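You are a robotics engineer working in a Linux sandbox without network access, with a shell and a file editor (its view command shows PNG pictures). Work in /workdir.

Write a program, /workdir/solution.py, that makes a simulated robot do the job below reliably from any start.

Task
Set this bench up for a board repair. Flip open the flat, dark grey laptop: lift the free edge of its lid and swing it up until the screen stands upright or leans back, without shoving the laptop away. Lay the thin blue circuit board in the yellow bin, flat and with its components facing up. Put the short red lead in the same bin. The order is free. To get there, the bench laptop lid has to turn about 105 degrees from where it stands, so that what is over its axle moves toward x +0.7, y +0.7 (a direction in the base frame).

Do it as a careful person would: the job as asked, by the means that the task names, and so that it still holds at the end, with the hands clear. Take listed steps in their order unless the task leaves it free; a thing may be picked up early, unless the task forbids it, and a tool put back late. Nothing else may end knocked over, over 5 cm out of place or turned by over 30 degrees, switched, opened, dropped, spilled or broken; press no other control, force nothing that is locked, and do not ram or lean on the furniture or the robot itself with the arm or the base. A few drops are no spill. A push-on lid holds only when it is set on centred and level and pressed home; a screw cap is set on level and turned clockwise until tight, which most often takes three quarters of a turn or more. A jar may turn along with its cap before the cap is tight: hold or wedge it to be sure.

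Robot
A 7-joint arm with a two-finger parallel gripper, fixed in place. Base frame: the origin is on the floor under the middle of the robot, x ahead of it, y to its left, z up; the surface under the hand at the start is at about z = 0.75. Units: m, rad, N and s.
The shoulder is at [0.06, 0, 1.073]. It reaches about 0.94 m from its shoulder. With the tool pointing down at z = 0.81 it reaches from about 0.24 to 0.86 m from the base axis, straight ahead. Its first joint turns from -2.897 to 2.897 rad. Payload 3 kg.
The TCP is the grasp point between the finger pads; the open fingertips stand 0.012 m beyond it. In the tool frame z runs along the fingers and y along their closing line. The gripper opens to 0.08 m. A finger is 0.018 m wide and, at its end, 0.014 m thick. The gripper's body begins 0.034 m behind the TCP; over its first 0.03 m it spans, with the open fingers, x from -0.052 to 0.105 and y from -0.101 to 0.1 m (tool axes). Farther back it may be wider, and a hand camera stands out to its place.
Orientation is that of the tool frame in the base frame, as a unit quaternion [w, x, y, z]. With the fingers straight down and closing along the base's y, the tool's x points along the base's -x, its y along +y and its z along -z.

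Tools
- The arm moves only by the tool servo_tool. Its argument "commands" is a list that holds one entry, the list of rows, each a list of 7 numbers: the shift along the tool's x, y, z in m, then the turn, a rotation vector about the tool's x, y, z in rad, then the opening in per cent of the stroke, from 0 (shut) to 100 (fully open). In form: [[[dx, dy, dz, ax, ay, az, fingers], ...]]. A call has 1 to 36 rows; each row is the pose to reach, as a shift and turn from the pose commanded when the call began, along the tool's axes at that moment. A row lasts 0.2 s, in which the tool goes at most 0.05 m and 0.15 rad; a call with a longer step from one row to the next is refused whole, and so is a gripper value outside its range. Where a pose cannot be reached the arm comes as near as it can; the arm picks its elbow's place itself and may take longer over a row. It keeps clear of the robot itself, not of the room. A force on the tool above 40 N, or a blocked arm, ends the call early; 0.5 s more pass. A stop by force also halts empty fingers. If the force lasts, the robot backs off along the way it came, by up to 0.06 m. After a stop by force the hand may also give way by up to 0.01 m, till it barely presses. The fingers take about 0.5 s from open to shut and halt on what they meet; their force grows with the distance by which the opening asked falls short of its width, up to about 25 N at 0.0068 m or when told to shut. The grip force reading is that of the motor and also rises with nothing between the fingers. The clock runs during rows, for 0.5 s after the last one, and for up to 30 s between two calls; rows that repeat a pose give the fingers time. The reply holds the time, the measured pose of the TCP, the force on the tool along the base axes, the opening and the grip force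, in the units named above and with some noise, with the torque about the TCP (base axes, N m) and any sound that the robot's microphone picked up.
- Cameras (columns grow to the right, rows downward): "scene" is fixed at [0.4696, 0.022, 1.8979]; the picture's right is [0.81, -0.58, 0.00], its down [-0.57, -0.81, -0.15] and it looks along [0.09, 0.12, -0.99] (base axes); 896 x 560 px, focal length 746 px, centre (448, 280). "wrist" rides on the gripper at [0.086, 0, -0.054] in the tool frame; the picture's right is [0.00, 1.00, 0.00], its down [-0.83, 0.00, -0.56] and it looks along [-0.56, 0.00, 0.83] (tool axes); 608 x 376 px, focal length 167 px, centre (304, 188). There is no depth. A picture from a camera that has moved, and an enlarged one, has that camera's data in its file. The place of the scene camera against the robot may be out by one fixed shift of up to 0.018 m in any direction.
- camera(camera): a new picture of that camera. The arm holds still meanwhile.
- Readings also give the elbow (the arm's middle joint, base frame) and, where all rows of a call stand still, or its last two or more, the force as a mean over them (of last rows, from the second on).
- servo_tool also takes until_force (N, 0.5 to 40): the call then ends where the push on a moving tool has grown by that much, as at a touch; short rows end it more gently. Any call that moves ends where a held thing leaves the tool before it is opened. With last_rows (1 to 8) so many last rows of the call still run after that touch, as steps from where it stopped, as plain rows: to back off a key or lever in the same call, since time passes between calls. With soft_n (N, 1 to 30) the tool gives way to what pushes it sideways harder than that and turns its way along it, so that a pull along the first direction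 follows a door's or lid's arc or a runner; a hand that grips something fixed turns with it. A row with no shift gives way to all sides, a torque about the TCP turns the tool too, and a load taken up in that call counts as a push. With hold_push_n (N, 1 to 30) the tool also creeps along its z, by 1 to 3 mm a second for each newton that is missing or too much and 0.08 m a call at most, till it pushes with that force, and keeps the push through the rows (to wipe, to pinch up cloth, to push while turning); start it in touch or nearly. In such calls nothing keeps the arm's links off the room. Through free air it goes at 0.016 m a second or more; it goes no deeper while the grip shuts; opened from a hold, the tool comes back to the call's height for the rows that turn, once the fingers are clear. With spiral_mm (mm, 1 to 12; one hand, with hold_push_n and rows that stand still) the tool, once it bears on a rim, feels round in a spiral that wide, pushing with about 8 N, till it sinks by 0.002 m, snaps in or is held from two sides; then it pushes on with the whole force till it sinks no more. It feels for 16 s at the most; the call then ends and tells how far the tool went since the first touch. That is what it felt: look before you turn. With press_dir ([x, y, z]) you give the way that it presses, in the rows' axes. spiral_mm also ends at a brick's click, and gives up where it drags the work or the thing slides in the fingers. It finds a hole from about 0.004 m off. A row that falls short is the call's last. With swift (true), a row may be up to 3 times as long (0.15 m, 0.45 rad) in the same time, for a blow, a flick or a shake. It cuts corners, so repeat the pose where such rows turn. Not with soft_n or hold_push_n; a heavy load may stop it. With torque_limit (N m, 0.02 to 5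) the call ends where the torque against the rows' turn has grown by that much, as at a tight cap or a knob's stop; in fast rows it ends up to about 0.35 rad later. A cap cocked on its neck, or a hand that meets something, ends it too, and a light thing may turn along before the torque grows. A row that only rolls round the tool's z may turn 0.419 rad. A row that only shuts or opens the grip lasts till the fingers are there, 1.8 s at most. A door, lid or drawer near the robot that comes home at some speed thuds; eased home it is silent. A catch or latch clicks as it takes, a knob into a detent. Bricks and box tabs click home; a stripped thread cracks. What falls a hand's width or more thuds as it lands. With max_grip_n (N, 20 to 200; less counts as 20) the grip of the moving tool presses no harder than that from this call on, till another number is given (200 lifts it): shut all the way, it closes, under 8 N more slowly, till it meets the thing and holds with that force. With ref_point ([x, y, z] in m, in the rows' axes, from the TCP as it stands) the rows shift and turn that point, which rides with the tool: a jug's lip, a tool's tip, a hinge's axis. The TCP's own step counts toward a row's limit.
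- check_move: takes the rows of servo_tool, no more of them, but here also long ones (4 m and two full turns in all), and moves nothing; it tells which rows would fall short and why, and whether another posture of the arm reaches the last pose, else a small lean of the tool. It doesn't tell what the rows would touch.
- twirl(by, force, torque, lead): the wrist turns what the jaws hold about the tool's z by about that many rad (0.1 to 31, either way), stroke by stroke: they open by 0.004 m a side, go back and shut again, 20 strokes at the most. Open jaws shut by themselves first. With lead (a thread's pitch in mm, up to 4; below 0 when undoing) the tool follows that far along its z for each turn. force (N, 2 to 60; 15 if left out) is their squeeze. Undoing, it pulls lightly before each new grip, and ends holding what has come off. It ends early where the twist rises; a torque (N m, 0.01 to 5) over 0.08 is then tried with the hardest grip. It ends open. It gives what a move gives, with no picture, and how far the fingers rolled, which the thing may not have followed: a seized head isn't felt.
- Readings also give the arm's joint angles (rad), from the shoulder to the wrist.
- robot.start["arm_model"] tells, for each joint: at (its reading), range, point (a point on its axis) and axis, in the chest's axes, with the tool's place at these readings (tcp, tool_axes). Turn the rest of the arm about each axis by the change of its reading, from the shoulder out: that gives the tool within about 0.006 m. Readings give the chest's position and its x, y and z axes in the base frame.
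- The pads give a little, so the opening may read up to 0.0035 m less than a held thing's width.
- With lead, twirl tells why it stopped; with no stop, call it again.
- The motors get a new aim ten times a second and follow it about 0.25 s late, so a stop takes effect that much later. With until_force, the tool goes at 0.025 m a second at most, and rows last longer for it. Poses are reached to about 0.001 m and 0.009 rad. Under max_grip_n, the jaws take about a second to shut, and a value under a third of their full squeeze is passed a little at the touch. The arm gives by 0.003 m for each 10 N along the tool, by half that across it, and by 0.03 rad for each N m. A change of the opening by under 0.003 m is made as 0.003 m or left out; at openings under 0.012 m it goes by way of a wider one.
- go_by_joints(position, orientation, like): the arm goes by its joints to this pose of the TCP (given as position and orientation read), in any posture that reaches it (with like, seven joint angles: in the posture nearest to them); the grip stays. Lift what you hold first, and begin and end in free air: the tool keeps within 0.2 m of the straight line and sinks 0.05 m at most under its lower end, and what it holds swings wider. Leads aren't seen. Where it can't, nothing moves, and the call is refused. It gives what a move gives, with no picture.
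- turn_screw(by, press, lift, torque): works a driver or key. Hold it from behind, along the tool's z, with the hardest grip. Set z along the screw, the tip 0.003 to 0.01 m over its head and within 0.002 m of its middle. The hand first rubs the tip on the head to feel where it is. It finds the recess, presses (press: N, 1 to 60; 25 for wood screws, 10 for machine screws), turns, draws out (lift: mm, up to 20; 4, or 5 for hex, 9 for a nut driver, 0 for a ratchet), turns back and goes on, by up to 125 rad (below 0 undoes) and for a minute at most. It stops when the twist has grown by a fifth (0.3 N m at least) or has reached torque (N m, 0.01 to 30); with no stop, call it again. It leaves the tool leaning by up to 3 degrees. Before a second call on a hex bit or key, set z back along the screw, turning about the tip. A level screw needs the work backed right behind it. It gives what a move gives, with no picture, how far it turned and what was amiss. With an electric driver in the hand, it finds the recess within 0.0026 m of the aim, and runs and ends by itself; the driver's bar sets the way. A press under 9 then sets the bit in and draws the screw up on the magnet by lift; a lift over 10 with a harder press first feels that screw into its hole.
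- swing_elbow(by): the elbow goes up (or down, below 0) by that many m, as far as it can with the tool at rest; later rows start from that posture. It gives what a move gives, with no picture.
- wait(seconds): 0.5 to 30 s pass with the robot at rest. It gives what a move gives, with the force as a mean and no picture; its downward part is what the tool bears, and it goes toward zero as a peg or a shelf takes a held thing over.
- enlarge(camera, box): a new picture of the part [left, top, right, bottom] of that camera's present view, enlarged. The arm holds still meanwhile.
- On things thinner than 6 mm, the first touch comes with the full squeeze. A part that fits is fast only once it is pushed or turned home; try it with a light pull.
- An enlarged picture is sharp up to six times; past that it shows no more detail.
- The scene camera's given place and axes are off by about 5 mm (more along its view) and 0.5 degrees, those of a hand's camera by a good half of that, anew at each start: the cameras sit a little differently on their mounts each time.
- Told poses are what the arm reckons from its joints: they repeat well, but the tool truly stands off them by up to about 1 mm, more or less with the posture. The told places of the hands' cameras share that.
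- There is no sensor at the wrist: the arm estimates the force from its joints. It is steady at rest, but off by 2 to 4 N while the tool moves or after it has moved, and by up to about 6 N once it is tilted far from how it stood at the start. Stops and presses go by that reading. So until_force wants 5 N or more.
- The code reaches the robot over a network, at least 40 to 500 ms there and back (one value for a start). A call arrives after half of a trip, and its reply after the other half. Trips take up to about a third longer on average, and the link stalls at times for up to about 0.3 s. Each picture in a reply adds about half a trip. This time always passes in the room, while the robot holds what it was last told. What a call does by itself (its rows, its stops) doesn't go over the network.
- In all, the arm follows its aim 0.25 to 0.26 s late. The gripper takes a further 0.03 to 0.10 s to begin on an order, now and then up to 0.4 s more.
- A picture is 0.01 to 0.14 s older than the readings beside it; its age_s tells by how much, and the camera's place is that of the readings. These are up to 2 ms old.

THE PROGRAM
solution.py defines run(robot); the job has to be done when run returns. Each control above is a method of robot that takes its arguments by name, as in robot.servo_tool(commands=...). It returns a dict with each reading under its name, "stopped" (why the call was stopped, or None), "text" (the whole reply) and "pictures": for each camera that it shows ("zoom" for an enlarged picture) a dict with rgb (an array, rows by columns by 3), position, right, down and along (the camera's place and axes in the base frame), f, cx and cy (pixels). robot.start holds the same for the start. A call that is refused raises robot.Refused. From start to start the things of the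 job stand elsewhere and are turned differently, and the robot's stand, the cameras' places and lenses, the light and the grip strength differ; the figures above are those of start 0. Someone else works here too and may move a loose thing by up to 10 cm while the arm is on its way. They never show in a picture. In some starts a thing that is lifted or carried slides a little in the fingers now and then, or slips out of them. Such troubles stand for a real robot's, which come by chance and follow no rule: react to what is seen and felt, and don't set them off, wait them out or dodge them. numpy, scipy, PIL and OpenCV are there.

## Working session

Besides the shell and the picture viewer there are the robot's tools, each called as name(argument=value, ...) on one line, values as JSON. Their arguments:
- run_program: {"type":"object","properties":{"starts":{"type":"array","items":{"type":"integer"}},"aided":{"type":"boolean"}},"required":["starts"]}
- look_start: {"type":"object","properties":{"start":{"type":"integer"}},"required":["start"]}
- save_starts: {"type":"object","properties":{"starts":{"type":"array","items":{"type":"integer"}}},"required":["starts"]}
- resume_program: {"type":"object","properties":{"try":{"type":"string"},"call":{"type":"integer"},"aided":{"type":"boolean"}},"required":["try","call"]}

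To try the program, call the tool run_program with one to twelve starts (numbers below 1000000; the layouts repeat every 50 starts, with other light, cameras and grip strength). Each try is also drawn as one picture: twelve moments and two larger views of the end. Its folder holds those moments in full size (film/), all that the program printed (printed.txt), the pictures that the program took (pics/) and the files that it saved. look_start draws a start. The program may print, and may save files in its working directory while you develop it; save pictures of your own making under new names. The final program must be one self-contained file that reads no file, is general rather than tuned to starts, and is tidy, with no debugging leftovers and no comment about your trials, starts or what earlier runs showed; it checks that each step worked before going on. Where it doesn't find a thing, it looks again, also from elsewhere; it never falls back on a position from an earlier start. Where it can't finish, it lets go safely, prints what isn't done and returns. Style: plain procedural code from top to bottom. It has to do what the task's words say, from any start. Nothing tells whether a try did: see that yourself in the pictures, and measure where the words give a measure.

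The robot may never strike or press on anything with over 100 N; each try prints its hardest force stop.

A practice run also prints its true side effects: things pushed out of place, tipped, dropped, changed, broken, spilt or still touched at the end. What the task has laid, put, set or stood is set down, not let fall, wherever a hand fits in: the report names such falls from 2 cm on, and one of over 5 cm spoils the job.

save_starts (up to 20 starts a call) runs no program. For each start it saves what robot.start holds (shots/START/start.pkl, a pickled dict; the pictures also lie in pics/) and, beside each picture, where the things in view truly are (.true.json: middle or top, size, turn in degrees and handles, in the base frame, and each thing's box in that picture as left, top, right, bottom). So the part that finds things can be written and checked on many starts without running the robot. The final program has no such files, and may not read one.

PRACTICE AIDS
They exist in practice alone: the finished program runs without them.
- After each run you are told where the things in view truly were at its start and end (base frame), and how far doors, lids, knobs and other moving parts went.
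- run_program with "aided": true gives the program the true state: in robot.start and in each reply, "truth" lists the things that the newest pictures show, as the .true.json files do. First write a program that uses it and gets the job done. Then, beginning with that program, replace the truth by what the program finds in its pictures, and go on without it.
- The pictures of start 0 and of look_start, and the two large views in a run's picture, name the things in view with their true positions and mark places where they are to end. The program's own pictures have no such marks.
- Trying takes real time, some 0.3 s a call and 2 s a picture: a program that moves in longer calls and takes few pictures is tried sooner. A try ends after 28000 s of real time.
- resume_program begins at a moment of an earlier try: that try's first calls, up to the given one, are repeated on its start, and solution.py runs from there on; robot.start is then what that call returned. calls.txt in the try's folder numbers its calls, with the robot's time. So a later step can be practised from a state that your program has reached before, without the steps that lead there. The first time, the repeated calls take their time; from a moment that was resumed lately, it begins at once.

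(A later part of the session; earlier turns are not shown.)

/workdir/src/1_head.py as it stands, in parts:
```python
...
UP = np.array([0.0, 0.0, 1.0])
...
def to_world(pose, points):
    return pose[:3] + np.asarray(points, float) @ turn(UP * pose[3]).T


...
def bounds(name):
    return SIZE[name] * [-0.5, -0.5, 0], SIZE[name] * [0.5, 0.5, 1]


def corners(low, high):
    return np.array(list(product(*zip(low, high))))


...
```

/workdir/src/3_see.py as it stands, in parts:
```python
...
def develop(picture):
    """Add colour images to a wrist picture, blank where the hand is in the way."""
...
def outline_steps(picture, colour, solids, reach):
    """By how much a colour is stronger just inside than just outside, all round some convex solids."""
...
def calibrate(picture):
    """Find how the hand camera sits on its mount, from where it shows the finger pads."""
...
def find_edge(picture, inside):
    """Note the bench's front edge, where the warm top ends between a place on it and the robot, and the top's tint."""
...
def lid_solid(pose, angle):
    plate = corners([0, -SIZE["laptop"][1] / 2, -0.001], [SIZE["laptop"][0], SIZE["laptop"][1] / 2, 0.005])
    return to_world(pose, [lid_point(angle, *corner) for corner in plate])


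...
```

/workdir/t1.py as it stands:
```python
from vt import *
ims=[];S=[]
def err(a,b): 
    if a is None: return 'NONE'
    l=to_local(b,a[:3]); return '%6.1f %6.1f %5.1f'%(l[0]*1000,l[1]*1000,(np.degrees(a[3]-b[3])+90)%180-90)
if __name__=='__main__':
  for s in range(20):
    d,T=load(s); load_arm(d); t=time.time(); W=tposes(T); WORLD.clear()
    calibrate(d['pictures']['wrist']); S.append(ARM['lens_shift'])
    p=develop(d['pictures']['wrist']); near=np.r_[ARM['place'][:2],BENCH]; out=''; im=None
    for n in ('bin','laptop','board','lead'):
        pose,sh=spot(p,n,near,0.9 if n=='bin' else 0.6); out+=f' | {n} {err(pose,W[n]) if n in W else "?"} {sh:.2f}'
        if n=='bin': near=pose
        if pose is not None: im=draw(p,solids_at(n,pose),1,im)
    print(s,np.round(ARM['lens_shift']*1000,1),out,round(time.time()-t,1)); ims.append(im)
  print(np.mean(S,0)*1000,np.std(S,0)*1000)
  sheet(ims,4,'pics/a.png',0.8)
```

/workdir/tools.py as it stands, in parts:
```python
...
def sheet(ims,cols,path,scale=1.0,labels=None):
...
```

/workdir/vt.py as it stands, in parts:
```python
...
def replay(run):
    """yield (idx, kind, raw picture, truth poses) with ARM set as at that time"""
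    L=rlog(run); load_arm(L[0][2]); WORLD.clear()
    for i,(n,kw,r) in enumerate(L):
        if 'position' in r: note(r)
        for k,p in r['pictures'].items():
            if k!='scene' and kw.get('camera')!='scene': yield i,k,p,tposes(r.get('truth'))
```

```bash
cd /workdir && cat > tr.sh <<'EOF'
#!/bin/bash
# compact trace: tr.sh run from to
sed -e 's/ q=\[[^]]*\]//' -e 's/servo_tool servo</s </' -e 's/go_by_joints travel/g /' -e 's/the force on the tool changed by as much.*/FORCE]/' -e 's/ dq=0.0[0-9] dp=0.00[01][0-9]//' -e 's/array//g' -e 's/np.float64//g' -e 's/ cpu=[0-9]*//' -e 's/<persist//' -e 's/<run//g' runs/$1/trace.txt | awk -v a=${2:-0} -v b=${3:-9999} '$1 ~ /^[0-9]+$/ {n=$1} n>=a && n<=b' | cut -c1-230
EOF
chmod +x tr.sh; ./tr.sh 009_start0 0 56; ./tr.sh 009_start0 196 225
```

```text
   # calibrate [ 0.0019 -0.0002 -0.0005] 0.98 (0.3s)
   # locate bin True err 0.6 0.2 -0.2 share 0.99 z=0.39 (1.1s)
1 g <look_at<survey t=4.1 p=[0.5445, 0.1458, 1.0505] F=[-0.1, 0.8, -0.4] op=0.0799 dq=0.12 dp=0.0005
2 camera look<look_at<survey
   # locate bin True err 1.0 0.4 -0.1 share 0.99 z=0.30 (1.1s)
   # locate laptop True err -0.5 0.2 -0.2 share 0.99 z=0.30 (0.2s)
   # locate board True err -0.6 1.5 -0.9 share 0.75 z=0.30 (0.4s)
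   # locate lead True err 2.2 -2.1 -0.7 share 0.99 z=0.30 (0.8s)
   # find_clutter edge [0.4436 0.0493 0.75   0.777 ] [(([ 0.176, -0.78 ]), ([ 0.364, -0.468])), (([0.372, 0.544]), ([0.496, 0.688])), (([0.412, 0.756]), ([0.496, 0.896]))] (0.0s)
3 g <look_at<find<stow t=8.4 p=[0.5177, 0.1168, 0.9701] F=[-0.2, 0.0, -0.1] op=0.0799 dq=0.13 dp=0.0003
4 camera look<look_at<find<stow
   # locate bin True err 0.9 0.5 0.1 share 0.97 z=0.22 (1.1s)
   # locate board True err -0.8 1.5 -0.8 share 0.76 z=0.22 (0.3s)
   # plan_grasp board {'place': ([0.4826, 0.0676, 0.7623]), 'opening': 0.08, 'fit': np.True_} [-0.0304 -0.0628 -0.9976] (0.0s)
5 g <hover_over<pick_up<stow t=11.7 p=[0.4823, 0.0678, 0.8329] F=[-1.0, -0.7, -0.6] op=0.0799
6 camera look<hover_over<pick_up<stow
   # locate board True err -0.8 1.1 -0.6 share 0.82 z=0.08 (0.2s)
7 s <move<hover_over<pick_up t=13.6 p=[0.4832, 0.0675, 0.7826] F=[-0.9, -0.7, 1.6] op=0.0799
8 camera look<hover_over<pick_up<stow
   # settle board err -0.8 0.6 -0.8 share 0.83 gap 0.9
9 s <move<pick_up<stow t=15.6 p=[0.4825, 0.0675, 0.7674] F=[-0.4, -0.4, 1.0] op=0.0799
10 s <feel<pick_up<stow t=18.1 p=[0.4821, 0.0675, 0.7627] F=[0.4, -0.7, 0.3] op=0.0799 [stopped: stopped in row 9: FORCE]
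11 s <move<pick_up<stow t=19.0 p=[0.482, 0.0675, 0.7627] F=[0.4, -0.9, 0.7] op=0.0799
12 s <set_grip<pick_up<stow t=20.6 p=[0.4829, 0.0673, 0.7625] F=[-0.1, -1.4, 1.3] op=0.069
13 s <move<pick_up<stow t=22.6 p=[0.4827, 0.0669, 0.8321] F=[-0.9, -0.6, -1.2] op=0.069
14 camera look<pick_up<stow
   # check_hold moved 0.0008 fit (([0.0006, 0.0066]), (0.8865979381443299)) load centre [-0.0328 -0.      0.0095] true [-0.0332 -0.0009  0.0038] tilt 0 (0.3s)
   # plan_set_down h=0.0148 [-0.008  -0.0296  0.0359] [ 0.     -0.2419 -0.9703] (0.5s)
15 g <lay_in_bin<stow t=26.2 p=[0.5905, 0.1125, 0.8761] F=[-1.5, -1.1, -0.8] op=0.069
16 camera look<lay_in_bin<stow
   # check_hold moved 0.0010 fit (([ 0.0006, -0.006 ]), (0.9175257731958762)) load centre [-0.0327 -0.      0.0091] true [-0.0327 -0.      0.0043] tilt 10 (0.3s)
   # settle bin err 0.7 -0.5 -0.0 share 0.32 gap 1.2
17 s <move<lay_in_bin<stow t=29.8 p=[0.6991, 0.2578, 0.8553] F=[-0.8, -0.8, -0.6] op=0.069
18 s <lay_in_bin<stow t=33.3 p=[0.6993, 0.258, 0.786] F=[-0.9, -0.4, 0.3] op=0.069
19 s <set_grip<let_go<lay_in_bin t=34.9 p=[0.6993, 0.2581, 0.7861] F=[-0.8, -0.3, 0.6] op=0.079
20 s <move<lay_in_bin<stow t=36.6 p=[0.6989, 0.2581, 0.8561] F=[-0.5, -1.3, -1.2] op=0.079
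21 s <move<lay_in_bin<stow t=38.8 p=[0.589, 0.1117, 0.8753] F=[-1.4, 0.4, -0.6] op=0.079
22 s <set_grip<stow t=40.2 p=[0.5895, 0.1121, 0.8756] F=[-1.2, -0.5, -1.1] op=0.079
23 g <look_at<find<stow t=43.1 p=[0.637, 0.2398, 1.0301] F=[0.1, -0.4, 0.2] op=0.079
24 g <look_at<find<stow t=44.3 p=[0.6374, 0.2402, 0.9707] F=[-1.4, 0.0, 0.2] op=0.079
25 camera look<look_at<find<stow
   # locate bin True err 0.8 0.8 -0.6 share 0.99 z=0.22 (1.0s)
   # locate board True err -0.5 -1.0 0.9 share 0.66 z=0.22 (0.3s)
26 g <look_at<find<stow t=48.7 p=[0.8482, -0.0119, 0.9699] F=[0.4, -0.5, -0.3] op=0.079
27 camera look<look_at<find<stow
   # locate lead True err 0.7 -0.9 -0.7 share 0.95 z=0.22 (0.4s)
   # plan_grasp lead {'place': ([ 0.8967, -0.045 ,  0.7697]), 'opening': (0.028), 'fit': False} [ 0.2576 -0.1419 -0.9558] (1.0s)
28 s <set_grip<hover_over<pick_up t=52.2 p=[0.8481, -0.0116, 0.9698] F=[0.4, -0.4, -0.7] op=0.0277
29 g <hover_over<pick_up<stow t=54.0 p=[0.8965, -0.0452, 0.8396] F=[-1.0, 0.5, -0.1] op=0.0277
30 camera look<hover_over<pick_up<stow
   # locate lead True err 0.7 -0.9 -0.6 share 0.86 z=0.09 (0.3s)
31 s <move<hover_over<pick_up t=56.1 p=[0.897, -0.0447, 0.7905] F=[-1.5, -0.2, 0.7] op=0.0277
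32 camera look<hover_over<pick_up<stow
   # settle lead err -0.1 -0.8 -0.5 share 0.72 gap 0.9
33 s <move<pick_up<stow t=58.1 p=[0.8971, -0.0449, 0.7749] F=[0.0, 0.4, -0.2] op=0.0277
34 s <feel<pick_up<stow t=60.7 p=[0.8966, -0.0449, 0.7697] F=[-0.7, -0.7, 1.0] op=0.0277 [stopped: stopped in row 9: FORCE]
35 s <move<pick_up<stow t=61.6 p=[0.8966, -0.0447, 0.7699] F=[-0.9, -0.2, 0.8] op=0.0277
36 s <set_grip<pick_up<stow t=63.2 p=[0.8965, -0.0447, 0.7699] F=[-0.6, -0.1, 0.4] op=0.0
37 s <set_grip<let_go<pick_up t=65.0 p=[0.8966, -0.0447, 0.7699] F=[-0.6, -0.2, 0.4] op=0.028
38 s <back_off t=66.7 p=[0.8966, -0.0452, 0.8406] F=[-0.5, 0.3, -1.4] op=0.028
39 s <set_grip<stow t=68.5 p=[0.8966, -0.0453, 0.8405] F=[-0.5, 0.3, -1.4] op=0.0795
40 g <look_at<find<stow t=70.2 p=[0.8499, -0.0112, 0.9687] F=[0.0, -0.8, -1.2] op=0.0795
41 camera look<look_at<find<stow
   # locate lead True err 0.6 -1.3 -0.5 share 0.96 z=0.22 (0.3s)
   # plan_grasp lead {'place': ([ 0.8977, -0.0462,  0.7697]), 'opening': (0.028), 'fit': False} [ 0.2627 -0.132  -0.9558] (1.0s)
42 s <set_grip<hover_over<pick_up t=73.7 p=[0.8498, -0.0112, 0.9696] F=[0.4, -1.3, -0.3] op=0.028
43 g <hover_over<pick_up<stow t=75.4 p=[0.8982, -0.0462, 0.8399] F=[-1.6, -1.4, 0.2] op=0.028
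44 camera look<hover_over<pick_up<stow
   # locate lead True err 0.5 -0.5 -0.4 share 0.86 z=0.09 (0.3s)
45 s <move<hover_over<pick_up t=77.4 p=[0.8982, -0.0464, 0.7905] F=[-2.2, -1.0, -1.0] op=0.028
46 camera look<hover_over<pick_up<stow
   # settle lead err -0.6 -0.4 -0.5 share 0.73 gap 1.5
47 s <move<pick_up<stow t=79.4 p=[0.8979, -0.0465, 0.7739] F=[0.0, -0.4, 0.5] op=0.028
48 s <feel<pick_up<stow t=82.3 p=[0.8977, -0.0464, 0.7697] F=[-0.7, -1.1, 1.0] op=0.028 [stopped: stopped in row 10: FORCE]
49 s <move<pick_up<stow t=83.3 p=[0.8975, -0.0463, 0.7699] F=[0.3, -0.6, 1.3] op=0.0279
50 s <set_grip<pick_up<stow t=84.8 p=[0.8974, -0.0464, 0.77] F=[-0.3, -0.8, 0.6] op=0.0
51 s <set_grip<let_go<pick_up t=86.4 p=[0.8975, -0.0464, 0.7699] F=[-0.3, -0.8, 0.6] op=0.028
52 s <back_off t=88.2 p=[0.897, -0.0463, 0.8392] F=[-0.8, -1.3, 0.0] op=0.028
53 s <set_grip<stow t=89.9 p=[0.8972, -0.0466, 0.8405] F=[-1.1, -1.4, 0.3] op=0.0797
54 g <look_at<find<stow t=91.6 p=[0.8505, -0.0114, 0.9705] F=[0.6, -0.4, 0.2] op=0.0797
55 camera look<look_at<find<stow
   # locate lead True err 0.0 -1.2 -0.0 share 0.95 z=0.22 (0.4s)
   # plan_grasp lead {'place': ([ 0.899 , -0.0479,  0.7697]), 'opening': (0.028), 'fit': False} [ 0.2661 -0.1252 -0.9558] (1.0s)
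56 s <set_grip<hover_over<pick_up t=95.6 p=[0.8505, -0.0111, 0.97] F=[-0.7, -0.1, -0.2] op=0.0283
196 s <move<pry_lid<open_laptop t=357.1 p=[0.4057, 0.1873, 0.8007] F=[0.2, 0.1, -0.3] op=0.0799
197 s <feel<pry_lid<open_laptop t=359.4 p=[0.4054, 0.1866, 0.7958] F=[-0.4, -0.3, 1.7] op=0.0799 [stopped: stopped in row 8: FORCE]
198 s <move<pry_lid<open_laptop t=360.6 p=[0.4051, 0.1877, 0.8064] F=[0.5, 0.4, -0.9] op=0.0799
199 s <feel<pry_lid<open_laptop t=364.6 p=[0.4001, 0.193, 0.8069] F=[0.7, -0.7, -0.2] op=0.0799 [stopped: stopped in row 16: FORCE]
200 s <move<pry_lid<open_laptop t=367.4 p=[0.4061, 0.1989, 0.8418] F=[-0.6, -3.6, -5.3] op=0.0799
201 s <move<pry_lid<open_laptop t=369.3 p=[0.4341, 0.1705, 0.8926] F=[-0.4, 1.1, -0.3] op=0.0799
202 g <look_at<measure_laptop<open_laptop t=371.0 p=[0.485, 0.1491, 1.0498] F=[0.6, -0.1, -0.8] op=0.0799
203 camera look<look_at<measure_laptop<open_laptop
   # fit_laptop err -0.3 1.0 0.0 lid -1.5/10.5 share 0.83 (0.2s)
   # locate laptop True err 0.2 3.0 -0.1 share 0.79 z=0.30 (0.2s)
   # plan_stance -1 [50. 10.] (0.0s)
204 g <pry_lid<open_laptop t=373.8 p=[0.4051, 0.1872, 0.8654] F=[0.2, 0.3, 0.5] op=0.0799
205 camera look<pry_lid<open_laptop
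   # settle laptop err 0.6 2.3 -0.1 share 0.84 gap 0.8
206 s <move<pry_lid<open_laptop t=376.0 p=[0.4057, 0.1874, 0.7996] F=[0.5, -0.2, -0.1] op=0.0799
207 s <feel<pry_lid<open_laptop t=378.4 p=[0.4058, 0.187, 0.7958] F=[-1.1, -1.0, 1.4] op=0.0798 [stopped: stopped in row 8: FORCE]
208 s <move<pry_lid<open_laptop t=379.6 p=[0.4057, 0.1868, 0.8049] F=[-0.8, -0.1, -1.9] op=0.0799
209 s <feel<pry_lid<open_laptop t=383.5 p=[0.4006, 0.1922, 0.8057] F=[0.6, -0.1, -0.5] op=0.0799 [stopped: stopped in row 16: FORCE]
210 s <move<pry_lid<open_laptop t=386.2 p=[0.4066, 0.1979, 0.841] F=[0.9, -3.0, -4.9] op=0.0799
211 s <move<pry_lid<open_laptop t=388.2 p=[0.4342, 0.1706, 0.8926] F=[-0.2, 0.2, 0.5] op=0.0799
212 g <look_at<measure_laptop<open_laptop t=390.0 p=[0.4854, 0.1496, 1.0497] F=[-0.8, -0.6, -1.3] op=0.0799
213 camera look<look_at<measure_laptop<open_laptop
   # fit_laptop err -0.5 1.1 -0.0 lid -1.4/10.0 share 0.83 (0.1s)
   # locate laptop True err -0.2 2.9 -0.1 share 0.79 z=0.30 (0.2s)
   # plan_stance -1 [50. 10.] (0.0s)
214 g <pry_lid<open_laptop t=392.8 p=[0.4057, 0.1871, 0.8656] F=[-0.5, 0.0, -0.6] op=0.0799
215 camera look<pry_lid<open_laptop
   # settle laptop err 0.8 2.6 -0.1 share 0.84 gap 1.1
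216 s <move<pry_lid<open_laptop t=394.9 p=[0.4056, 0.1872, 0.8002] F=[0.6, 0.2, -1.3] op=0.0799
217 s <feel<pry_lid<open_laptop t=397.2 p=[0.4054, 0.1867, 0.7958] F=[-1.5, 0.6, 0.9] op=0.0799 [stopped: stopped in row 7: FORCE]
218 s <move<pry_lid<open_laptop t=398.4 p=[0.4053, 0.1867, 0.804] F=[0.1, -0.1, -0.2] op=0.0799
219 s <feel<pry_lid<open_laptop t=401.8 p=[0.4014, 0.1911, 0.8046] F=[-0.3, 0.0, 0.3] op=0.0799 [stopped: stopped in row 13: FORCE]
220 s <move<pry_lid<open_laptop t=404.6 p=[0.4076, 0.1973, 0.8404] F=[2.2, -0.5, -4.7] op=0.0799
221 s <move<pry_lid<open_laptop t=406.5 p=[0.4356, 0.1693, 0.8907] F=[-0.7, -1.3, -0.6] op=0.0799
```

```bash
cd /workdir && ./tr.sh 009_start1 22 90 | grep -v "camera look"; ./tr.sh 009_start2 0 16; ./tr.sh 009_start2 | grep -n -B12 -A6 check_hold | head -60
```

```text
22 g <lay_in_bin<stow t=31.2 p=[0.6855, -0.2148, 0.8335] F=[-0.7, -0.3, -1.4] op=0.0689
23 g <lay_in_bin<stow t=33.5 p=[0.6128, 0.0944, 0.873] F=[0.1, 0.8, -2.6] op=0.0689
   # check_hold moved 0.0013 fit (([-0.0011, -0.0133]), (0.8865979381443299)) load centre [-0.031 -0.     0.009] true [-0.0312  0.0003  0.0045] tilt 8 (0.3s)
   # settle bin err 0.5 0.4 -0.0 share 0.33 gap 3.4
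25 s <move<lay_in_bin<stow t=36.7 p=[0.7228, 0.2402, 0.8532] F=[-1.3, 1.6, -1.4] op=0.0689
26 s <lay_in_bin<stow t=40.3 p=[0.7234, 0.2398, 0.7859] F=[-2.4, 0.2, -1.7] op=0.0689
27 s <set_grip<let_go<lay_in_bin t=41.7 p=[0.7233, 0.2395, 0.7857] F=[-2.8, 0.8, -2.2] op=0.0789
28 s <move<lay_in_bin<stow t=43.4 p=[0.7229, 0.2387, 0.8522] F=[-3.1, 1.1, -1.2] op=0.0789
29 s <move<lay_in_bin<stow t=45.5 p=[0.6127, 0.0941, 0.8727] F=[-1.4, 2.4, -1.0] op=0.0789
30 s <set_grip<stow t=46.8 p=[0.6131, 0.0945, 0.8726] F=[-1.2, 1.9, -1.4] op=0.0789
31 g <look_at<find<stow t=48.0 p=[0.6132, 0.0943, 0.9326] F=[-1.6, 0.7, -2.1] op=0.0789
32 g <look_at<find<stow t=51.0 p=[0.6582, 0.2239, 0.9703] F=[0.2, 0.2, -0.9] op=0.0789
   # locate bin True err 1.8 -0.8 -0.6 share 0.99 z=0.22 (1.1s)
   # locate board True err -1.6 -3.0 -0.1 share 0.74 z=0.22 (0.3s)
34 g <look_at<find<stow t=55.2 p=[0.8202, -0.1832, 0.9701] F=[-0.1, -0.5, 0.0] op=0.0789
   # locate lead True err -0.5 -1.6 0.2 share 0.91 z=0.22 (0.4s)
   # plan_grasp lead {'place': ([ 0.8612, -0.1946,  0.7665]), 'opening': (0.028), 'fit': np.False_} [ 0.1686 -0.0678 -0.9834] (0.3s)
36 s <set_grip<hover_over<pick_up t=57.9 p=[0.8203, -0.183, 0.9701] F=[-0.1, -0.6, 0.0] op=0.0281
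37 g <hover_over<pick_up<stow t=61.8 p=[0.8612, -0.1948, 0.8366] F=[-1.0, 3.2, 0.0] op=0.0281
   # locate lead True err -2.6 -0.5 0.2 share 0.83 z=0.09 (0.3s)
   # plan_grasp lead {'place': ([ 0.8607, -0.1972,  0.7664]), 'opening': (0.028), 'fit': False} [ 0.1611 -0.0339 -0.9864] (0.3s)
39 g <hover_over<pick_up<stow t=67.8 p=[0.8602, -0.1973, 0.8362] F=[-1.8, 1.5, -0.9] op=0.0281
   # locate lead True err 1.2 -0.5 0.4 share 0.83 z=0.09 (0.3s)
   # plan_grasp lead {'place': ([ 0.8597, -0.1935,  0.7664]), 'opening': (0.028), 'fit': False} [ 0.1612 -0.0334 -0.9864] (0.2s)
41 s <move<travel<hover_over t=69.5 p=[0.8597, -0.1937, 0.8368] F=[-2.1, 1.9, -1.9] op=0.0281
   # locate lead True err 0.9 -0.7 0.3 share 0.84 z=0.09 (0.3s)
43 s <move<hover_over<pick_up t=71.5 p=[0.8594, -0.1934, 0.7866] F=[-2.2, 0.8, -1.1] op=0.0281
   # settle lead err 0.9 -0.5 0.4 share 0.75 gap 0.4
45 s <move<pick_up<stow t=73.3 p=[0.8597, -0.1942, 0.7714] F=[-0.6, 1.7, -0.1] op=0.0281
46 s <feel<pick_up<stow t=75.9 p=[0.8597, -0.1939, 0.7674] F=[-2.9, 1.7, 0.7] op=0.0281 [stopped: stopped in row 10: FORCE]
47 s <move<pick_up<stow t=77.0 p=[0.8588, -0.1934, 0.7675] F=[-1.5, 1.6, -1.3] op=0.0281
48 s <set_grip<pick_up<stow t=78.5 p=[0.859, -0.1931, 0.7675] F=[-1.4, 1.5, -1.8] op=0.0054
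49 s <move<pick_up<stow t=80.4 p=[0.8591, -0.1932, 0.836] F=[-1.0, 0.6, -2.9] op=0.0054
   # check_hold moved 0.0000 fit None load centre [0.0397 0.0005 0.0142] true [0.0413 0.0006 0.015 ] tilt 3 (0.0s)
51 g <lay_on_bench<stow t=83.1 p=[0.7301, -0.0781, 0.8367] F=[-1.1, 1.8, -1.5] op=0.0054
52 s <move<lay_on_bench<stow t=84.8 p=[0.7305, -0.078, 0.7715] F=[-1.6, 1.4, -2.3] op=0.0054
53 s <feel<lay_on_bench<stow t=87.2 p=[0.73, -0.078, 0.7674] F=[-2.2, 2.4, -0.5] op=0.0056 [stopped: stopped in row 7: FORCE]
54 s <set_grip<let_go<lay_on_bench t=88.7 p=[0.73, -0.0781, 0.7674] F=[-2.0, 2.3, -0.9] op=0.0275
55 s <move<lay_on_bench<stow t=90.1 p=[0.7298, -0.0782, 0.8357] F=[-0.9, 0.6, -1.8] op=0.0275
56 s <set_grip<stow t=91.9 p=[0.73, -0.0783, 0.8361] F=[-1.7, 1.1, -1.7] op=0.0797
57 g <look_at<find<stow t=94.1 p=[0.7472, -0.1098, 0.9705] F=[-1.7, 1.2, -2.0] op=0.0797
   # locate lead True err 0.4 -1.2 0.1 share 0.91 z=0.22 (0.4s)
   # plan_grasp lead {'place': ([ 0.7511, -0.1567,  0.7623]), 'opening': (0.028), 'fit': True} [ 0.0159 -0.0679 -0.9976] (0.1s)
59 s <set_grip<hover_over<pick_up t=96.5 p=[0.7478, -0.1099, 0.9703] F=[-1.1, -0.5, -1.4] op=0.0282
60 g <hover_over<pick_up<stow t=98.8 p=[0.7508, -0.1571, 0.8324] F=[-0.3, 0.5, -0.2] op=0.0282
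   # locate lead True err 1.2 -0.5 0.1 share 0.80 z=0.08 (0.3s)
62 s <move<hover_over<pick_up t=100.7 p=[0.7512, -0.1572, 0.783] F=[-1.7, 1.6, -0.3] op=0.0282
   # settle lead err 2.4 -0.8 0.3 share 0.75 gap 2.1
64 s <move<pick_up<stow t=102.5 p=[0.751, -0.157, 0.7672] F=[0.5, 1.4, -1.5] op=0.0282
65 s <feel<pick_up<stow t=104.7 p=[0.7512, -0.1569, 0.7633] F=[0.1, -1.9, 0.9] op=0.0282 [stopped: stopped in row 7: FORCE]
66 s <move<pick_up<stow t=105.6 p=[0.7513, -0.1569, 0.7634] F=[0.4, -1.9, 0.8] op=0.0282
67 s <set_grip<pick_up<stow t=107.1 p=[0.7514, -0.1568, 0.7633] F=[-0.4, -0.6, 0.4] op=0.0094
68 s <move<pick_up<stow t=108.9 p=[0.7504, -0.157, 0.8317] F=[-0.3, -0.9, -0.8] op=0.0094
   # check_hold moved 0.0295 fit (([0.028 , 0.0678]), (0.6333333333333333)) load centre [-0.0679  0.      0.0074] true [-0.0396  0.0004  0.005 ] tilt 0 (0.4s)
   # plan_set_down h=inf None None (16.2s)
70 s <move<travel<lay_on_bench t=126.8 p=[0.7494, -0.1555, 0.832] F=[-0.6, -1.1, -0.1] op=0.0094
71 s <move<lay_on_bench<stow t=128.4 p=[0.7493, -0.1553, 0.767] F=[0.9, 1.6, -1.4] op=0.0094
72 s <feel<lay_on_bench<stow t=130.8 p=[0.7496, -0.1552, 0.7632] F=[-1.1, 0.7, -0.7] op=0.0094 [stopped: stopped in row 7: FORCE]
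73 s <set_grip<let_go<lay_on_bench t=132.4 p=[0.7496, -0.1552, 0.7632] F=[-0.9, 0.6, -0.9] op=0.0282
74 s <move<lay_on_bench<stow t=133.9 p=[0.7496, -0.1555, 0.8317] F=[0.6, 1.3, -0.8] op=0.0282
75 s <set_grip<stow t=135.6 p=[0.7498, -0.1555, 0.832] F=[0.4, 1.1, -0.6] op=0.0797
76 g <look_at<find<stow t=138.0 p=[0.7474, -0.1098, 0.9705] F=[-1.4, 0.1, -0.7] op=0.0797
   # locate lead True err 0.1 -1.1 0.4 share 0.91 z=0.22 (0.4s)
   # plan_grasp lead {'place': ([ 0.7502, -0.155 ,  0.7623]), 'opening': (0.028), 'fit': True} [ 0.0162 -0.0678 -0.9976] (0.1s)
78 s <set_grip<hover_over<pick_up t=140.6 p=[0.7475, -0.1099, 0.9703] F=[-1.5, 0.0, -0.6] op=0.0281
79 g <hover_over<pick_up<stow t=142.9 p=[0.7499, -0.1549, 0.8326] F=[-0.9, -0.6, -0.2] op=0.0281
   # locate lead True err 1.0 -0.3 0.5 share 0.80 z=0.08 (0.3s)
81 s <move<hover_over<pick_up t=144.7 p=[0.7504, -0.1549, 0.7821] F=[-1.9, -0.3, 0.0] op=0.0281
   # settle lead err 1.6 -0.4 0.6 share 0.75 gap 1.7
83 s <move<pick_up<stow t=146.6 p=[0.7501, -0.1546, 0.7678] F=[0.3, 0.0, -1.4] op=0.0281
84 s <feel<pick_up<stow t=148.9 p=[0.7499, -0.1552, 0.7633] F=[-0.9, 0.4, -0.1] op=0.0279 [stopped: stopped in row 8: FORCE]
85 s <move<pick_up<stow t=149.8 p=[0.7499, -0.1552, 0.7633] F=[0.9, -0.8, -0.2] op=0.0281
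86 s <set_grip<pick_up<stow t=151.4 p=[0.7499, -0.1552, 0.7633] F=[0.7, -0.9, -0.4] op=0.0094
87 s <move<pick_up<stow t=153.2 p=[0.7497, -0.1552, 0.8322] F=[-1.9, -0.4, -2.6] op=0.0094
   # check_hold moved 0.1247 fit (([0.0392, 0.9895]), (0.7261146496815286)) load centre [-0.0474  0.      0.0703] true [-0.0399  0.0007  0.0055] tilt 0 (0.5s)
   # plan_set_down h=0.0629 [-0.069  -0.0318  0.1455] [ 0.     -0.2079 -0.9781] (0.3s)
89 g <lay_in_bin<stow t=156.4 p=[0.6089, 0.0955, 0.9884] F=[-0.6, 1.7, -2.6] op=0.0094
   # check_hold moved 0.1233 fit (([0.0272, 0.0718]), (0.6611111111111111)) load centre [-0.0671  0.      0.0077] true [-0.0394  0.0004  0.0053] tilt 8 (0.4s)
   # settle bin err 0.8 2.3 -0.1 share 0.99 gap 3.7
   # plan_set_down h=inf None None (15.5s)
   # calibrate [-0.0015  0.0004  0.001 ] 0.85 (0.3s)
   # locate bin True err -0.5 0.1 0.8 share 0.99 z=0.44 (1.1s)
1 g <look_at<survey t=2.9 p=[0.5359, -0.2492, 1.0502] F=[-2.1, -0.5, -0.8] op=0.08
2 camera look<look_at<survey
   # locate bin True err 0.1 -0.5 -0.2 share 0.99 z=0.30 (1.1s)
   # locate laptop True err 0.3 -1.4 -0.1 share 0.95 z=0.30 (0.2s)
   # locate board True err -2.3 -0.7 -1.1 share 0.76 z=0.30 (0.3s)
   # locate lead True err 2.6 -2.0 0.7 share 0.93 z=0.30 (0.7s)
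   # find_clutter edge [ 0.3962 -0.249   0.75   -0.0037] [(([ 0.228, -0.788]), ([ 0.42 , -0.472])), (([0.264, 0.58 ]), ([0.356, 0.716])), (([0.392, 0.46 ]), ([0.496, 0.832]))] (0.0s)
3 g <look_at<find<stow t=7.1 p=[0.4956, -0.3758, 0.9699] F=[0.2, 0.8, 0.4] op=0.08
4 camera look<look_at<find<stow
   # locate bin True err -0.6 -2.3 -1.1 share 0.96 z=0.22 (1.1s)
   # locate board True err -1.7 -0.5 -0.8 share 0.76 z=0.22 (0.3s)
   # plan_grasp board {'place': ([ 0.417 , -0.3716,  0.7623]), 'opening': 0.08, 'fit': np.True_} [-0.0693  0.0083 -0.9976] (0.0s)
5 g <hover_over<pick_up<stow t=10.2 p=[0.4172, -0.3715, 0.8319] F=[-0.8, 0.1, 0.1] op=0.08
6 camera look<hover_over<pick_up<stow
   # locate board True err -0.2 -0.3 -0.5 share 0.79 z=0.08 (0.2s)
7 s <move<hover_over<pick_up t=12.1 p=[0.4172, -0.3718, 0.7824] F=[0.2, 0.6, 0.4] op=0.08
8 camera look<hover_over<pick_up<stow
   # settle board err -51.9 67.8 -1.5 share 0.07 gap 4.5
9 s <move<hover_over<pick_up t=13.6 p=[0.4166, -0.3715, 0.8323] F=[-0.8, 1.9, -2.2] op=0.08
   # plan_grasp board {'place': ([ 0.4186, -0.3717,  0.7623]), 'opening': 0.08, 'fit': np.True_} [-0.0693  0.0078 -0.9976] (0.0s)
10 s <move<travel<hover_over t=14.5 p=[0.4183, -0.3714, 0.8323] F=[-0.8, 1.4, 0.2] op=0.08
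11 camera look<hover_over<pick_up<stow
   # locate board True err 0.3 -1.0 -0.4 share 0.78 z=0.08 (0.2s)
   # plan_grasp board {'place': ([ 0.4599, -0.443 ,  0.7623]), 'opening': 0.08, 'fit': np.True_} [-0.0692  0.009  -0.9976] (0.0s)
12 g <hover_over<pick_up<stow t=16.6 p=[0.4595, -0.4433, 0.8321] F=[-0.8, 3.6, 0.4] op=0.08
13 camera look<hover_over<pick_up<stow
   # locate board True err 0.4 0.1 -0.0 share 0.76 z=0.08 (0.2s)
14 s <move<hover_over<pick_up t=18.5 p=[0.46, -0.4433, 0.7823] F=[-0.7, 0.4, 1.2] op=0.08
15 camera look<hover_over<pick_up<stow
   # settle board err 0.8 -0.2 0.1 share 0.81 gap 1.4
16 s <move<pick_up<stow t=20.4 p=[0.4596, -0.4431, 0.7675] F=[-0.9, 2.5, -0.4] op=0.08
27-12 g <hover_over<pick_up<stow t=16.6 p=[0.4595, -0.4433, 0.8321] F=[-0.8, 3.6, 0.4] op=0.08
28-13 camera look<hover_over<pick_up<stow
29-   # locate board True err 0.4 0.1 -0.0 share 0.76 z=0.08 (0.2s)
30-14 s <move<hover_over<pick_up t=18.5 p=[0.46, -0.4433, 0.7823] F=[-0.7, 0.4, 1.2] op=0.08
31-15 camera look<hover_over<pick_up<stow
32-   # settle board err 0.8 -0.2 0.1 share 0.81 gap 1.4
33-16 s <move<pick_up<stow t=20.4 p=[0.4596, -0.4431, 0.7675] F=[-0.9, 2.5, -0.4] op=0.08
34-17 s <feel<pick_up<stow t=22.8 p=[0.4598, -0.4434, 0.7632] F=[-1.7, 1.9, 1.6] op=0.08 [stopped: stopped in row 8: FORCE]
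35-18 s <move<pick_up<stow t=23.7 p=[0.4598, -0.4434, 0.7632] F=[-1.7, 2.0, 1.7] op=0.08
36-19 s <set_grip<pick_up<stow t=25.2 p=[0.4598, -0.4434, 0.7631] F=[-1.5, 1.8, 1.5] op=0.0691
37-20 s <move<pick_up<stow t=27.1 p=[0.4599, -0.4427, 0.832] F=[-0.2, 0.8, -1.9] op=0.0691
38-21 camera look<pick_up<stow
39:   # check_hold moved 0.0012 fit (([0.0004, 0.0138]), (0.8877551020408163)) load centre [-0.0326  0.      0.0097] true [-0.0316  0.0008  0.0038] tilt 0 (0.3s)
40-   # plan_set_down h=inf None None (51.6s)
41-22 g <lay_on_bench<stow t=58.4 p=[0.454, -0.457, 0.8317] F=[0.1, 0.9, -0.4] op=0.0691
42-23 s <move<lay_on_bench<stow t=60.1 p=[0.4542, -0.4574, 0.7676] F=[-0.9, 1.2, -0.9] op=0.0691
43-24 s <feel<lay_on_bench<stow t=62.3 p=[0.4538, -0.457, 0.763] F=[-1.1, 1.8, 2.7] op=0.0691
44-25 s <set_grip<let_go<lay_on_bench t=63.8 p=[0.454, -0.4576, 0.7628] F=[-1.2, 0.9, 3.5] op=0.0798
45-26 s <move<lay_on_bench<stow t=65.3 p=[0.4539, -0.4568, 0.8316] F=[-0.6, 0.9, -0.4] op=0.08
--
51-29 g <hover_over<pick_up<stow t=69.4 p=[0.453, -0.4572, 0.8327] F=[-1.1, 1.3, 0.7] op=0.08
52-30 camera look<hover_over<pick_up<stow
53-   # locate board True err -0.5 -0.1 -0.0 share 0.79 z=0.08 (0.2s)
54-31 s <move<hover_over<pick_up t=71.5 p=[0.4523, -0.4571, 0.7817] F=[-1.5, 1.4, -0.3] op=0.08
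55-32 camera look<hover_over<pick_up<stow
56-   # settle board err 0.4 0.1 -0.0 share 0.81 gap 2.0
57-33 s <move<pick_up<stow t=73.3 p=[0.4522, -0.4571, 0.7673] F=[-1.7, 1.0, 0.0] op=0.08
58-34 s <feel<pick_up<stow t=75.7 p=[0.4519, -0.4576, 0.7632] F=[-0.3, 1.6, 0.2] op=0.08 [stopped: stopped in row 8: FORCE]
59-35 s <move<pick_up<stow t=76.6 p=[0.4519, -0.4576, 0.7632] F=[-0.3, 1.5, -0.1] op=0.08
60-36 s <set_grip<pick_up<stow t=78.1 p=[0.4525, -0.4568, 0.7631] F=[0.2, 0.9, 1.4] op=0.0691
61-37 s <move<pick_up<stow t=80.0 p=[0.4525, -0.4563, 0.8318] F=[0.0, 1.1, 0.2] op=0.0691
62-38 camera look<pick_up<stow
63:   # check_hold moved 0.0022 fit (([0.0016, 0.0176]), (0.875)) load centre [-0.0338  0.      0.0098] true [-0.0331  0.0005  0.0044] tilt 0 (0.3s)
64-   # plan_set_down h=inf None None (52.0s)
65-39 s <move<travel<lay_on_bench t=111.3 p=[0.4545, -0.4539, 0.8324] F=[-0.6, -0.6, -1.8] op=0.0691
66-40 s <move<lay_on_bench<stow t=113.0 p=[0.4548, -0.4536, 0.7672] F=[-0.5, 1.5, -0.8] op=0.0691
67-41 s <feel<lay_on_bench<stow t=115.4 p=[0.4543, -0.4535, 0.7633] F=[-0.3, 1.4, -0.3] op=0.0691 [stopped: stopped in row 7: FORCE]
68-42 s <set_grip<let_go<lay_on_bench t=117.0 p=[0.4543, -0.4535, 0.7633] F=[-0.5, 1.3, -0.2] op=0.08
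69-43 s <move<lay_on_bench<stow t=118.6 p=[0.4538, -0.4539, 0.8319] F=[-2.9, -0.7, 0.0] op=0.08
--
75-46 g <hover_over<pick_up<stow t=122.8 p=[0.4549, -0.4534, 0.8321] F=[0.0, 0.3, -1.3] op=0.08
76-47 camera look<hover_over<pick_up<stow
77-   # locate board True err 0.2 -0.4 0.1 share 0.79 z=0.08 (0.2s)
78-48 s <move<hover_over<pick_up t=124.7 p=[0.4549, -0.4541, 0.783] F=[0.3, 1.3, 0.5] op=0.08
79-49 camera look<hover_over<pick_up<stow
80-   # settle board err 1.0 -0.5 0.2 share 0.82 gap 2.1
81-50 s <move<pick_up<stow t=126.6 p=[0.4548, -0.4539, 0.7675] F=[0.5, 2.0, 0.2] op=0.08
82-51 s <feel<pick_up<stow t=128.9 p=[0.4547, -0.454, 0.7631] F=[-0.3, 0.3, 1.2] op=0.0798 [stopped: stopped in row 8: FORCE]
83-52 s <move<pick_up<stow t=129.8 p=[0.4547, -0.4541, 0.7631] F=[-0.4, 0.5, 1.2] op=0.0798
84-53 s <set_grip<pick_up<stow t=131.3 p=[0.4549, -0.4544, 0.763] F=[0.0, 0.5, 2.9] op=0.0691
85-54 s <move<pick_up<stow t=133.2 p=[0.4549, -0.4536, 0.8318] F=[-2.2, 3.2, -0.3] op=0.0691
86-55 camera look<pick_up<stow
87:   # check_hold moved 0.0027 fit (([0.0019, 0.0217]), (0.8762886597938144)) load centre [-0.0341 -0.      0.0099] true [-0.0326  0.0008  0.0037] tilt 0 (0.2s)
88-   # plan_set_down h=inf None None (52.5s)
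89-56 s <move<travel<lay_on_bench t=164.5 p=[0.4549, -0.4537, 0.8323] F=[-1.7, 2.4, -0.3] op=0.0691
90-57 s <move<lay_on_bench<stow t=166.2 p=[0.4544, -0.4542, 0.7673] F=[-0.8, 1.5, 0.3] op=0.0691
91-58 s <feel<lay_on_bench<stow t=168.7 p=[0.4543, -0.4544, 0.763] F=[-1.9, 0.8, 1.1] op=0.0691 [stopped: stopped in row 7: FORCE]
92-59 s <set_grip<let_go<lay_on_bench t=170.2 p=[0.4543, -0.4545, 0.763] F=[-1.6, 0.9, 0.9] op=0.08
93-60 s <move<lay_on_bench<stow t=171.7 p=[0.4546, -0.4538, 0.8318] F=[-0.7, 1.4, -0.8] op=0.08
--
```

```bash
cd /workdir && ./tr.sh 009_start2 175 235 | grep -v "camera look" | cut -c1-180 | tail -42; cat > t6.py <<'EOF'
from t1 import *
ims=[]
for run,idx in (('009_start1',(69,88,90,63)),('009_start0',(14,16,203))):
  for i,k,raw,W in replay(run):
    if i==0: calibrate(raw); p=develop(raw); find_edge(p,W['bin'])
    if i in idx:
        p=develop(raw); im=p['rgb'].copy(); m=np.isnan(p['dark']).astype(np.uint8); im[(m-cv2.erode(m,None))>0]=(0,255,0)
        if i==203:
            pose=W['laptop']; base = corners(bounds("laptop")[0], bounds("laptop")[1] - 0.009 * UP)
            for a in np.arange(0,24,1.5):
                st=outline_steps(p,'dark',[to_world(pose,base),lid_solid(pose,np.radians(a))],5); print(a,len(st),(np.clip(st,0,.3)-.17).sum().round(2),np.tanh(st).mean().round(2))
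            ims.append(im); continue
        c=np.nan_to_num(p['red' if run[-1]=='1' else 'blue'],nan=0.3); c=np.dstack([c*255]*3).astype(np.uint8)
        ims.append(cv2.resize(np.hstack([im[190:340,240:370],c[190:340,240:370]]),None,fx=3,fy=3,interpolation=0))
sheet(ims,2,'pics/a.png')
EOF
python3 t6.py
```

```text
   # locate laptop True err -0.6 -2.2 -0.3 share 0.95 z=0.30 (0.2s)
   # plan_stance -1 [50. 30.] (0.5s)
202 g <pry_lid<open_laptop t=617.6 p=[0.5237, -0.1283, 0.8657] F=[-1.7, 2.4, -1.6] op=0.08
   # settle laptop err 0.8 1.0 -0.1 share 0.94 gap 3.6
204 s <move<pry_lid<open_laptop t=619.7 p=[0.524, -0.1285, 0.8008] F=[0.4, 3.0, -0.2] op=0.08
205 s <feel<pry_lid<open_laptop t=622.1 p=[0.5236, -0.1288, 0.7961] F=[-0.8, 3.3, -0.1] op=0.0797 [stopped: stopped in row 8: FORCE]
206 s <move<pry_lid<open_laptop t=623.2 p=[0.5237, -0.1286, 0.8054] F=[-1.2, 2.5, -0.4] op=0.08
207 s <feel<pry_lid<open_laptop t=628.5 p=[0.5237, -0.118, 0.8055] F=[0.1, 1.6, -1.6] op=0.08 [stopped: stopped in row 23: FORCE]
208 s <move<pry_lid<open_laptop t=631.2 p=[0.532, -0.1177, 0.841] F=[-3.8, -0.6, -4.4] op=0.08
209 s <move<pry_lid<open_laptop t=633.1 p=[0.5325, -0.157, 0.8912] F=[-1.8, 2.1, -1.2] op=0.08
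210 g <look_at<measure_laptop<open_laptop t=634.9 p=[0.542, -0.2112, 1.0504] F=[-1.1, 0.9, -0.8] op=0.08
   # fit_laptop err -0.8 0.1 -0.5 lid -1.4/9.5 share 0.80 (0.2s)
   # locate laptop True err -0.0 2.3 -0.6 share 0.76 z=0.30 (0.2s)
   # plan_stance -1 [50. 30.] (0.5s)
212 g <pry_lid<open_laptop t=638.1 p=[0.5233, -0.1239, 0.8653] F=[-1.5, 2.5, -0.1] op=0.08
   # settle laptop err 0.5 1.8 -0.2 share 0.79 gap 1.0
214 s <move<pry_lid<open_laptop t=640.2 p=[0.5237, -0.1237, 0.8009] F=[-0.8, 2.9, -0.3] op=0.08
215 s <feel<pry_lid<open_laptop t=642.7 p=[0.5235, -0.1237, 0.7961] F=[-1.8, 1.6, 1.0] op=0.0798 [stopped: stopped in row 9: FORCE]
216 s <move<pry_lid<open_laptop t=643.8 p=[0.5226, -0.1231, 0.8041] F=[0.1, 0.8, -1.1] op=0.08
217 s <feel<pry_lid<open_laptop t=647.7 p=[0.5231, -0.1173, 0.8051] F=[-1.0, 1.9, -0.3] op=0.0798 [stopped: stopped in row 16: FORCE]
218 s <move<pry_lid<open_laptop t=650.4 p=[0.532, -0.1171, 0.8401] F=[-3.1, 0.5, -4.1] op=0.08
219 s <move<pry_lid<open_laptop t=652.4 p=[0.5315, -0.1572, 0.8912] F=[-0.4, 2.4, -0.1] op=0.08
220 g <look_at<measure_laptop<open_laptop t=654.1 p=[0.5416, -0.2075, 1.05] F=[-0.6, 0.6, -0.3] op=0.08 dq=0.12 dp=0.0003
   # fit_laptop err -1.1 0.6 -0.3 lid -1.4/9.5 share 0.80 (0.2s)
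   # locate laptop True err -0.6 2.6 -0.5 share 0.78 z=0.30 (0.2s)
   # plan_stance -1 [50. 30.] (0.5s)
222 g <pry_lid<open_laptop t=657.4 p=[0.5228, -0.1235, 0.8656] F=[-0.6, 2.1, -1.0] op=0.08
   # settle laptop err 0.3 1.9 -0.2 share 0.81 gap 1.3
224 s <move<pry_lid<open_laptop t=659.5 p=[0.5232, -0.1238, 0.8003] F=[0.0, 2.0, 0.0] op=0.08
225 s <feel<pry_lid<open_laptop t=661.6 p=[0.5233, -0.1237, 0.7962] F=[-1.1, 3.0, 1.0] op=0.0798 [stopped: stopped in row 7: FORCE]
226 s <move<pry_lid<open_laptop t=662.7 p=[0.5224, -0.1233, 0.8066] F=[-0.9, 1.2, 0.1] op=0.08
227 s <feel<pry_lid<open_laptop t=667.4 p=[0.5225, -0.1149, 0.8072] F=[-0.5, 1.6, -0.8] op=0.08 [stopped: stopped in row 20: FORCE]
228 s <move<pry_lid<open_laptop t=670.1 p=[0.5313, -0.1145, 0.8424] F=[0.2, -0.2, -6.4] op=0.08
229 s <move<pry_lid<open_laptop t=672.1 p=[0.5312, -0.1548, 0.893] F=[-1.1, 2.4, -2.1] op=0.08
230 g <look_at<measure_laptop<open_laptop t=673.8 p=[0.5416, -0.207, 1.0506] F=[-0.6, 0.0, -0.6] op=0.08
   # fit_laptop err -1.5 0.2 -0.4 lid -1.4/10.8 share 0.81 (0.2s)
   # locate laptop True err -1.0 2.3 -0.4 share 0.78 z=0.30 (0.2s)
   # plan_stance -1 [50. 30.] (0.5s)
232 g <pry_lid<open_laptop t=677.0 p=[0.5226, -0.1242, 0.8652] F=[-0.1, 2.2, -1.2] op=0.08
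   # settle laptop err 0.1 2.1 -0.2 share 0.81 gap 1.3
234 s <move<pry_lid<open_laptop t=679.1 p=[0.5228, -0.1236, 0.8009] F=[1.6, 2.6, -0.9] op=0.08
235 s <feel<pry_lid<open_laptop t=681.3 p=[0.5227, -0.124, 0.7964] F=[-1.8, 1.8, -0.6] op=0.0798 [stopped: stopped in row 7: FORCE]
0.0 237 18.11 0.53
1.5 222 20.16 0.54
3.0 219 20.71 0.52
4.5 218 21.79 0.5
6.0 217 19.59 0.48
7.5 176 19.29 0.55
9.0 173 20.48 0.59
10.5 171 20.53 0.63
12.0 171 20.06 0.59
13.5 171 16.59 0.53
15.0 171 13.91 0.51
16.5 172 11.62 0.48
18.0 173 10.89 0.48
19.5 174 10.32 0.47
21.0 175 9.72 0.46
22.5 175 9.34 0.46
```

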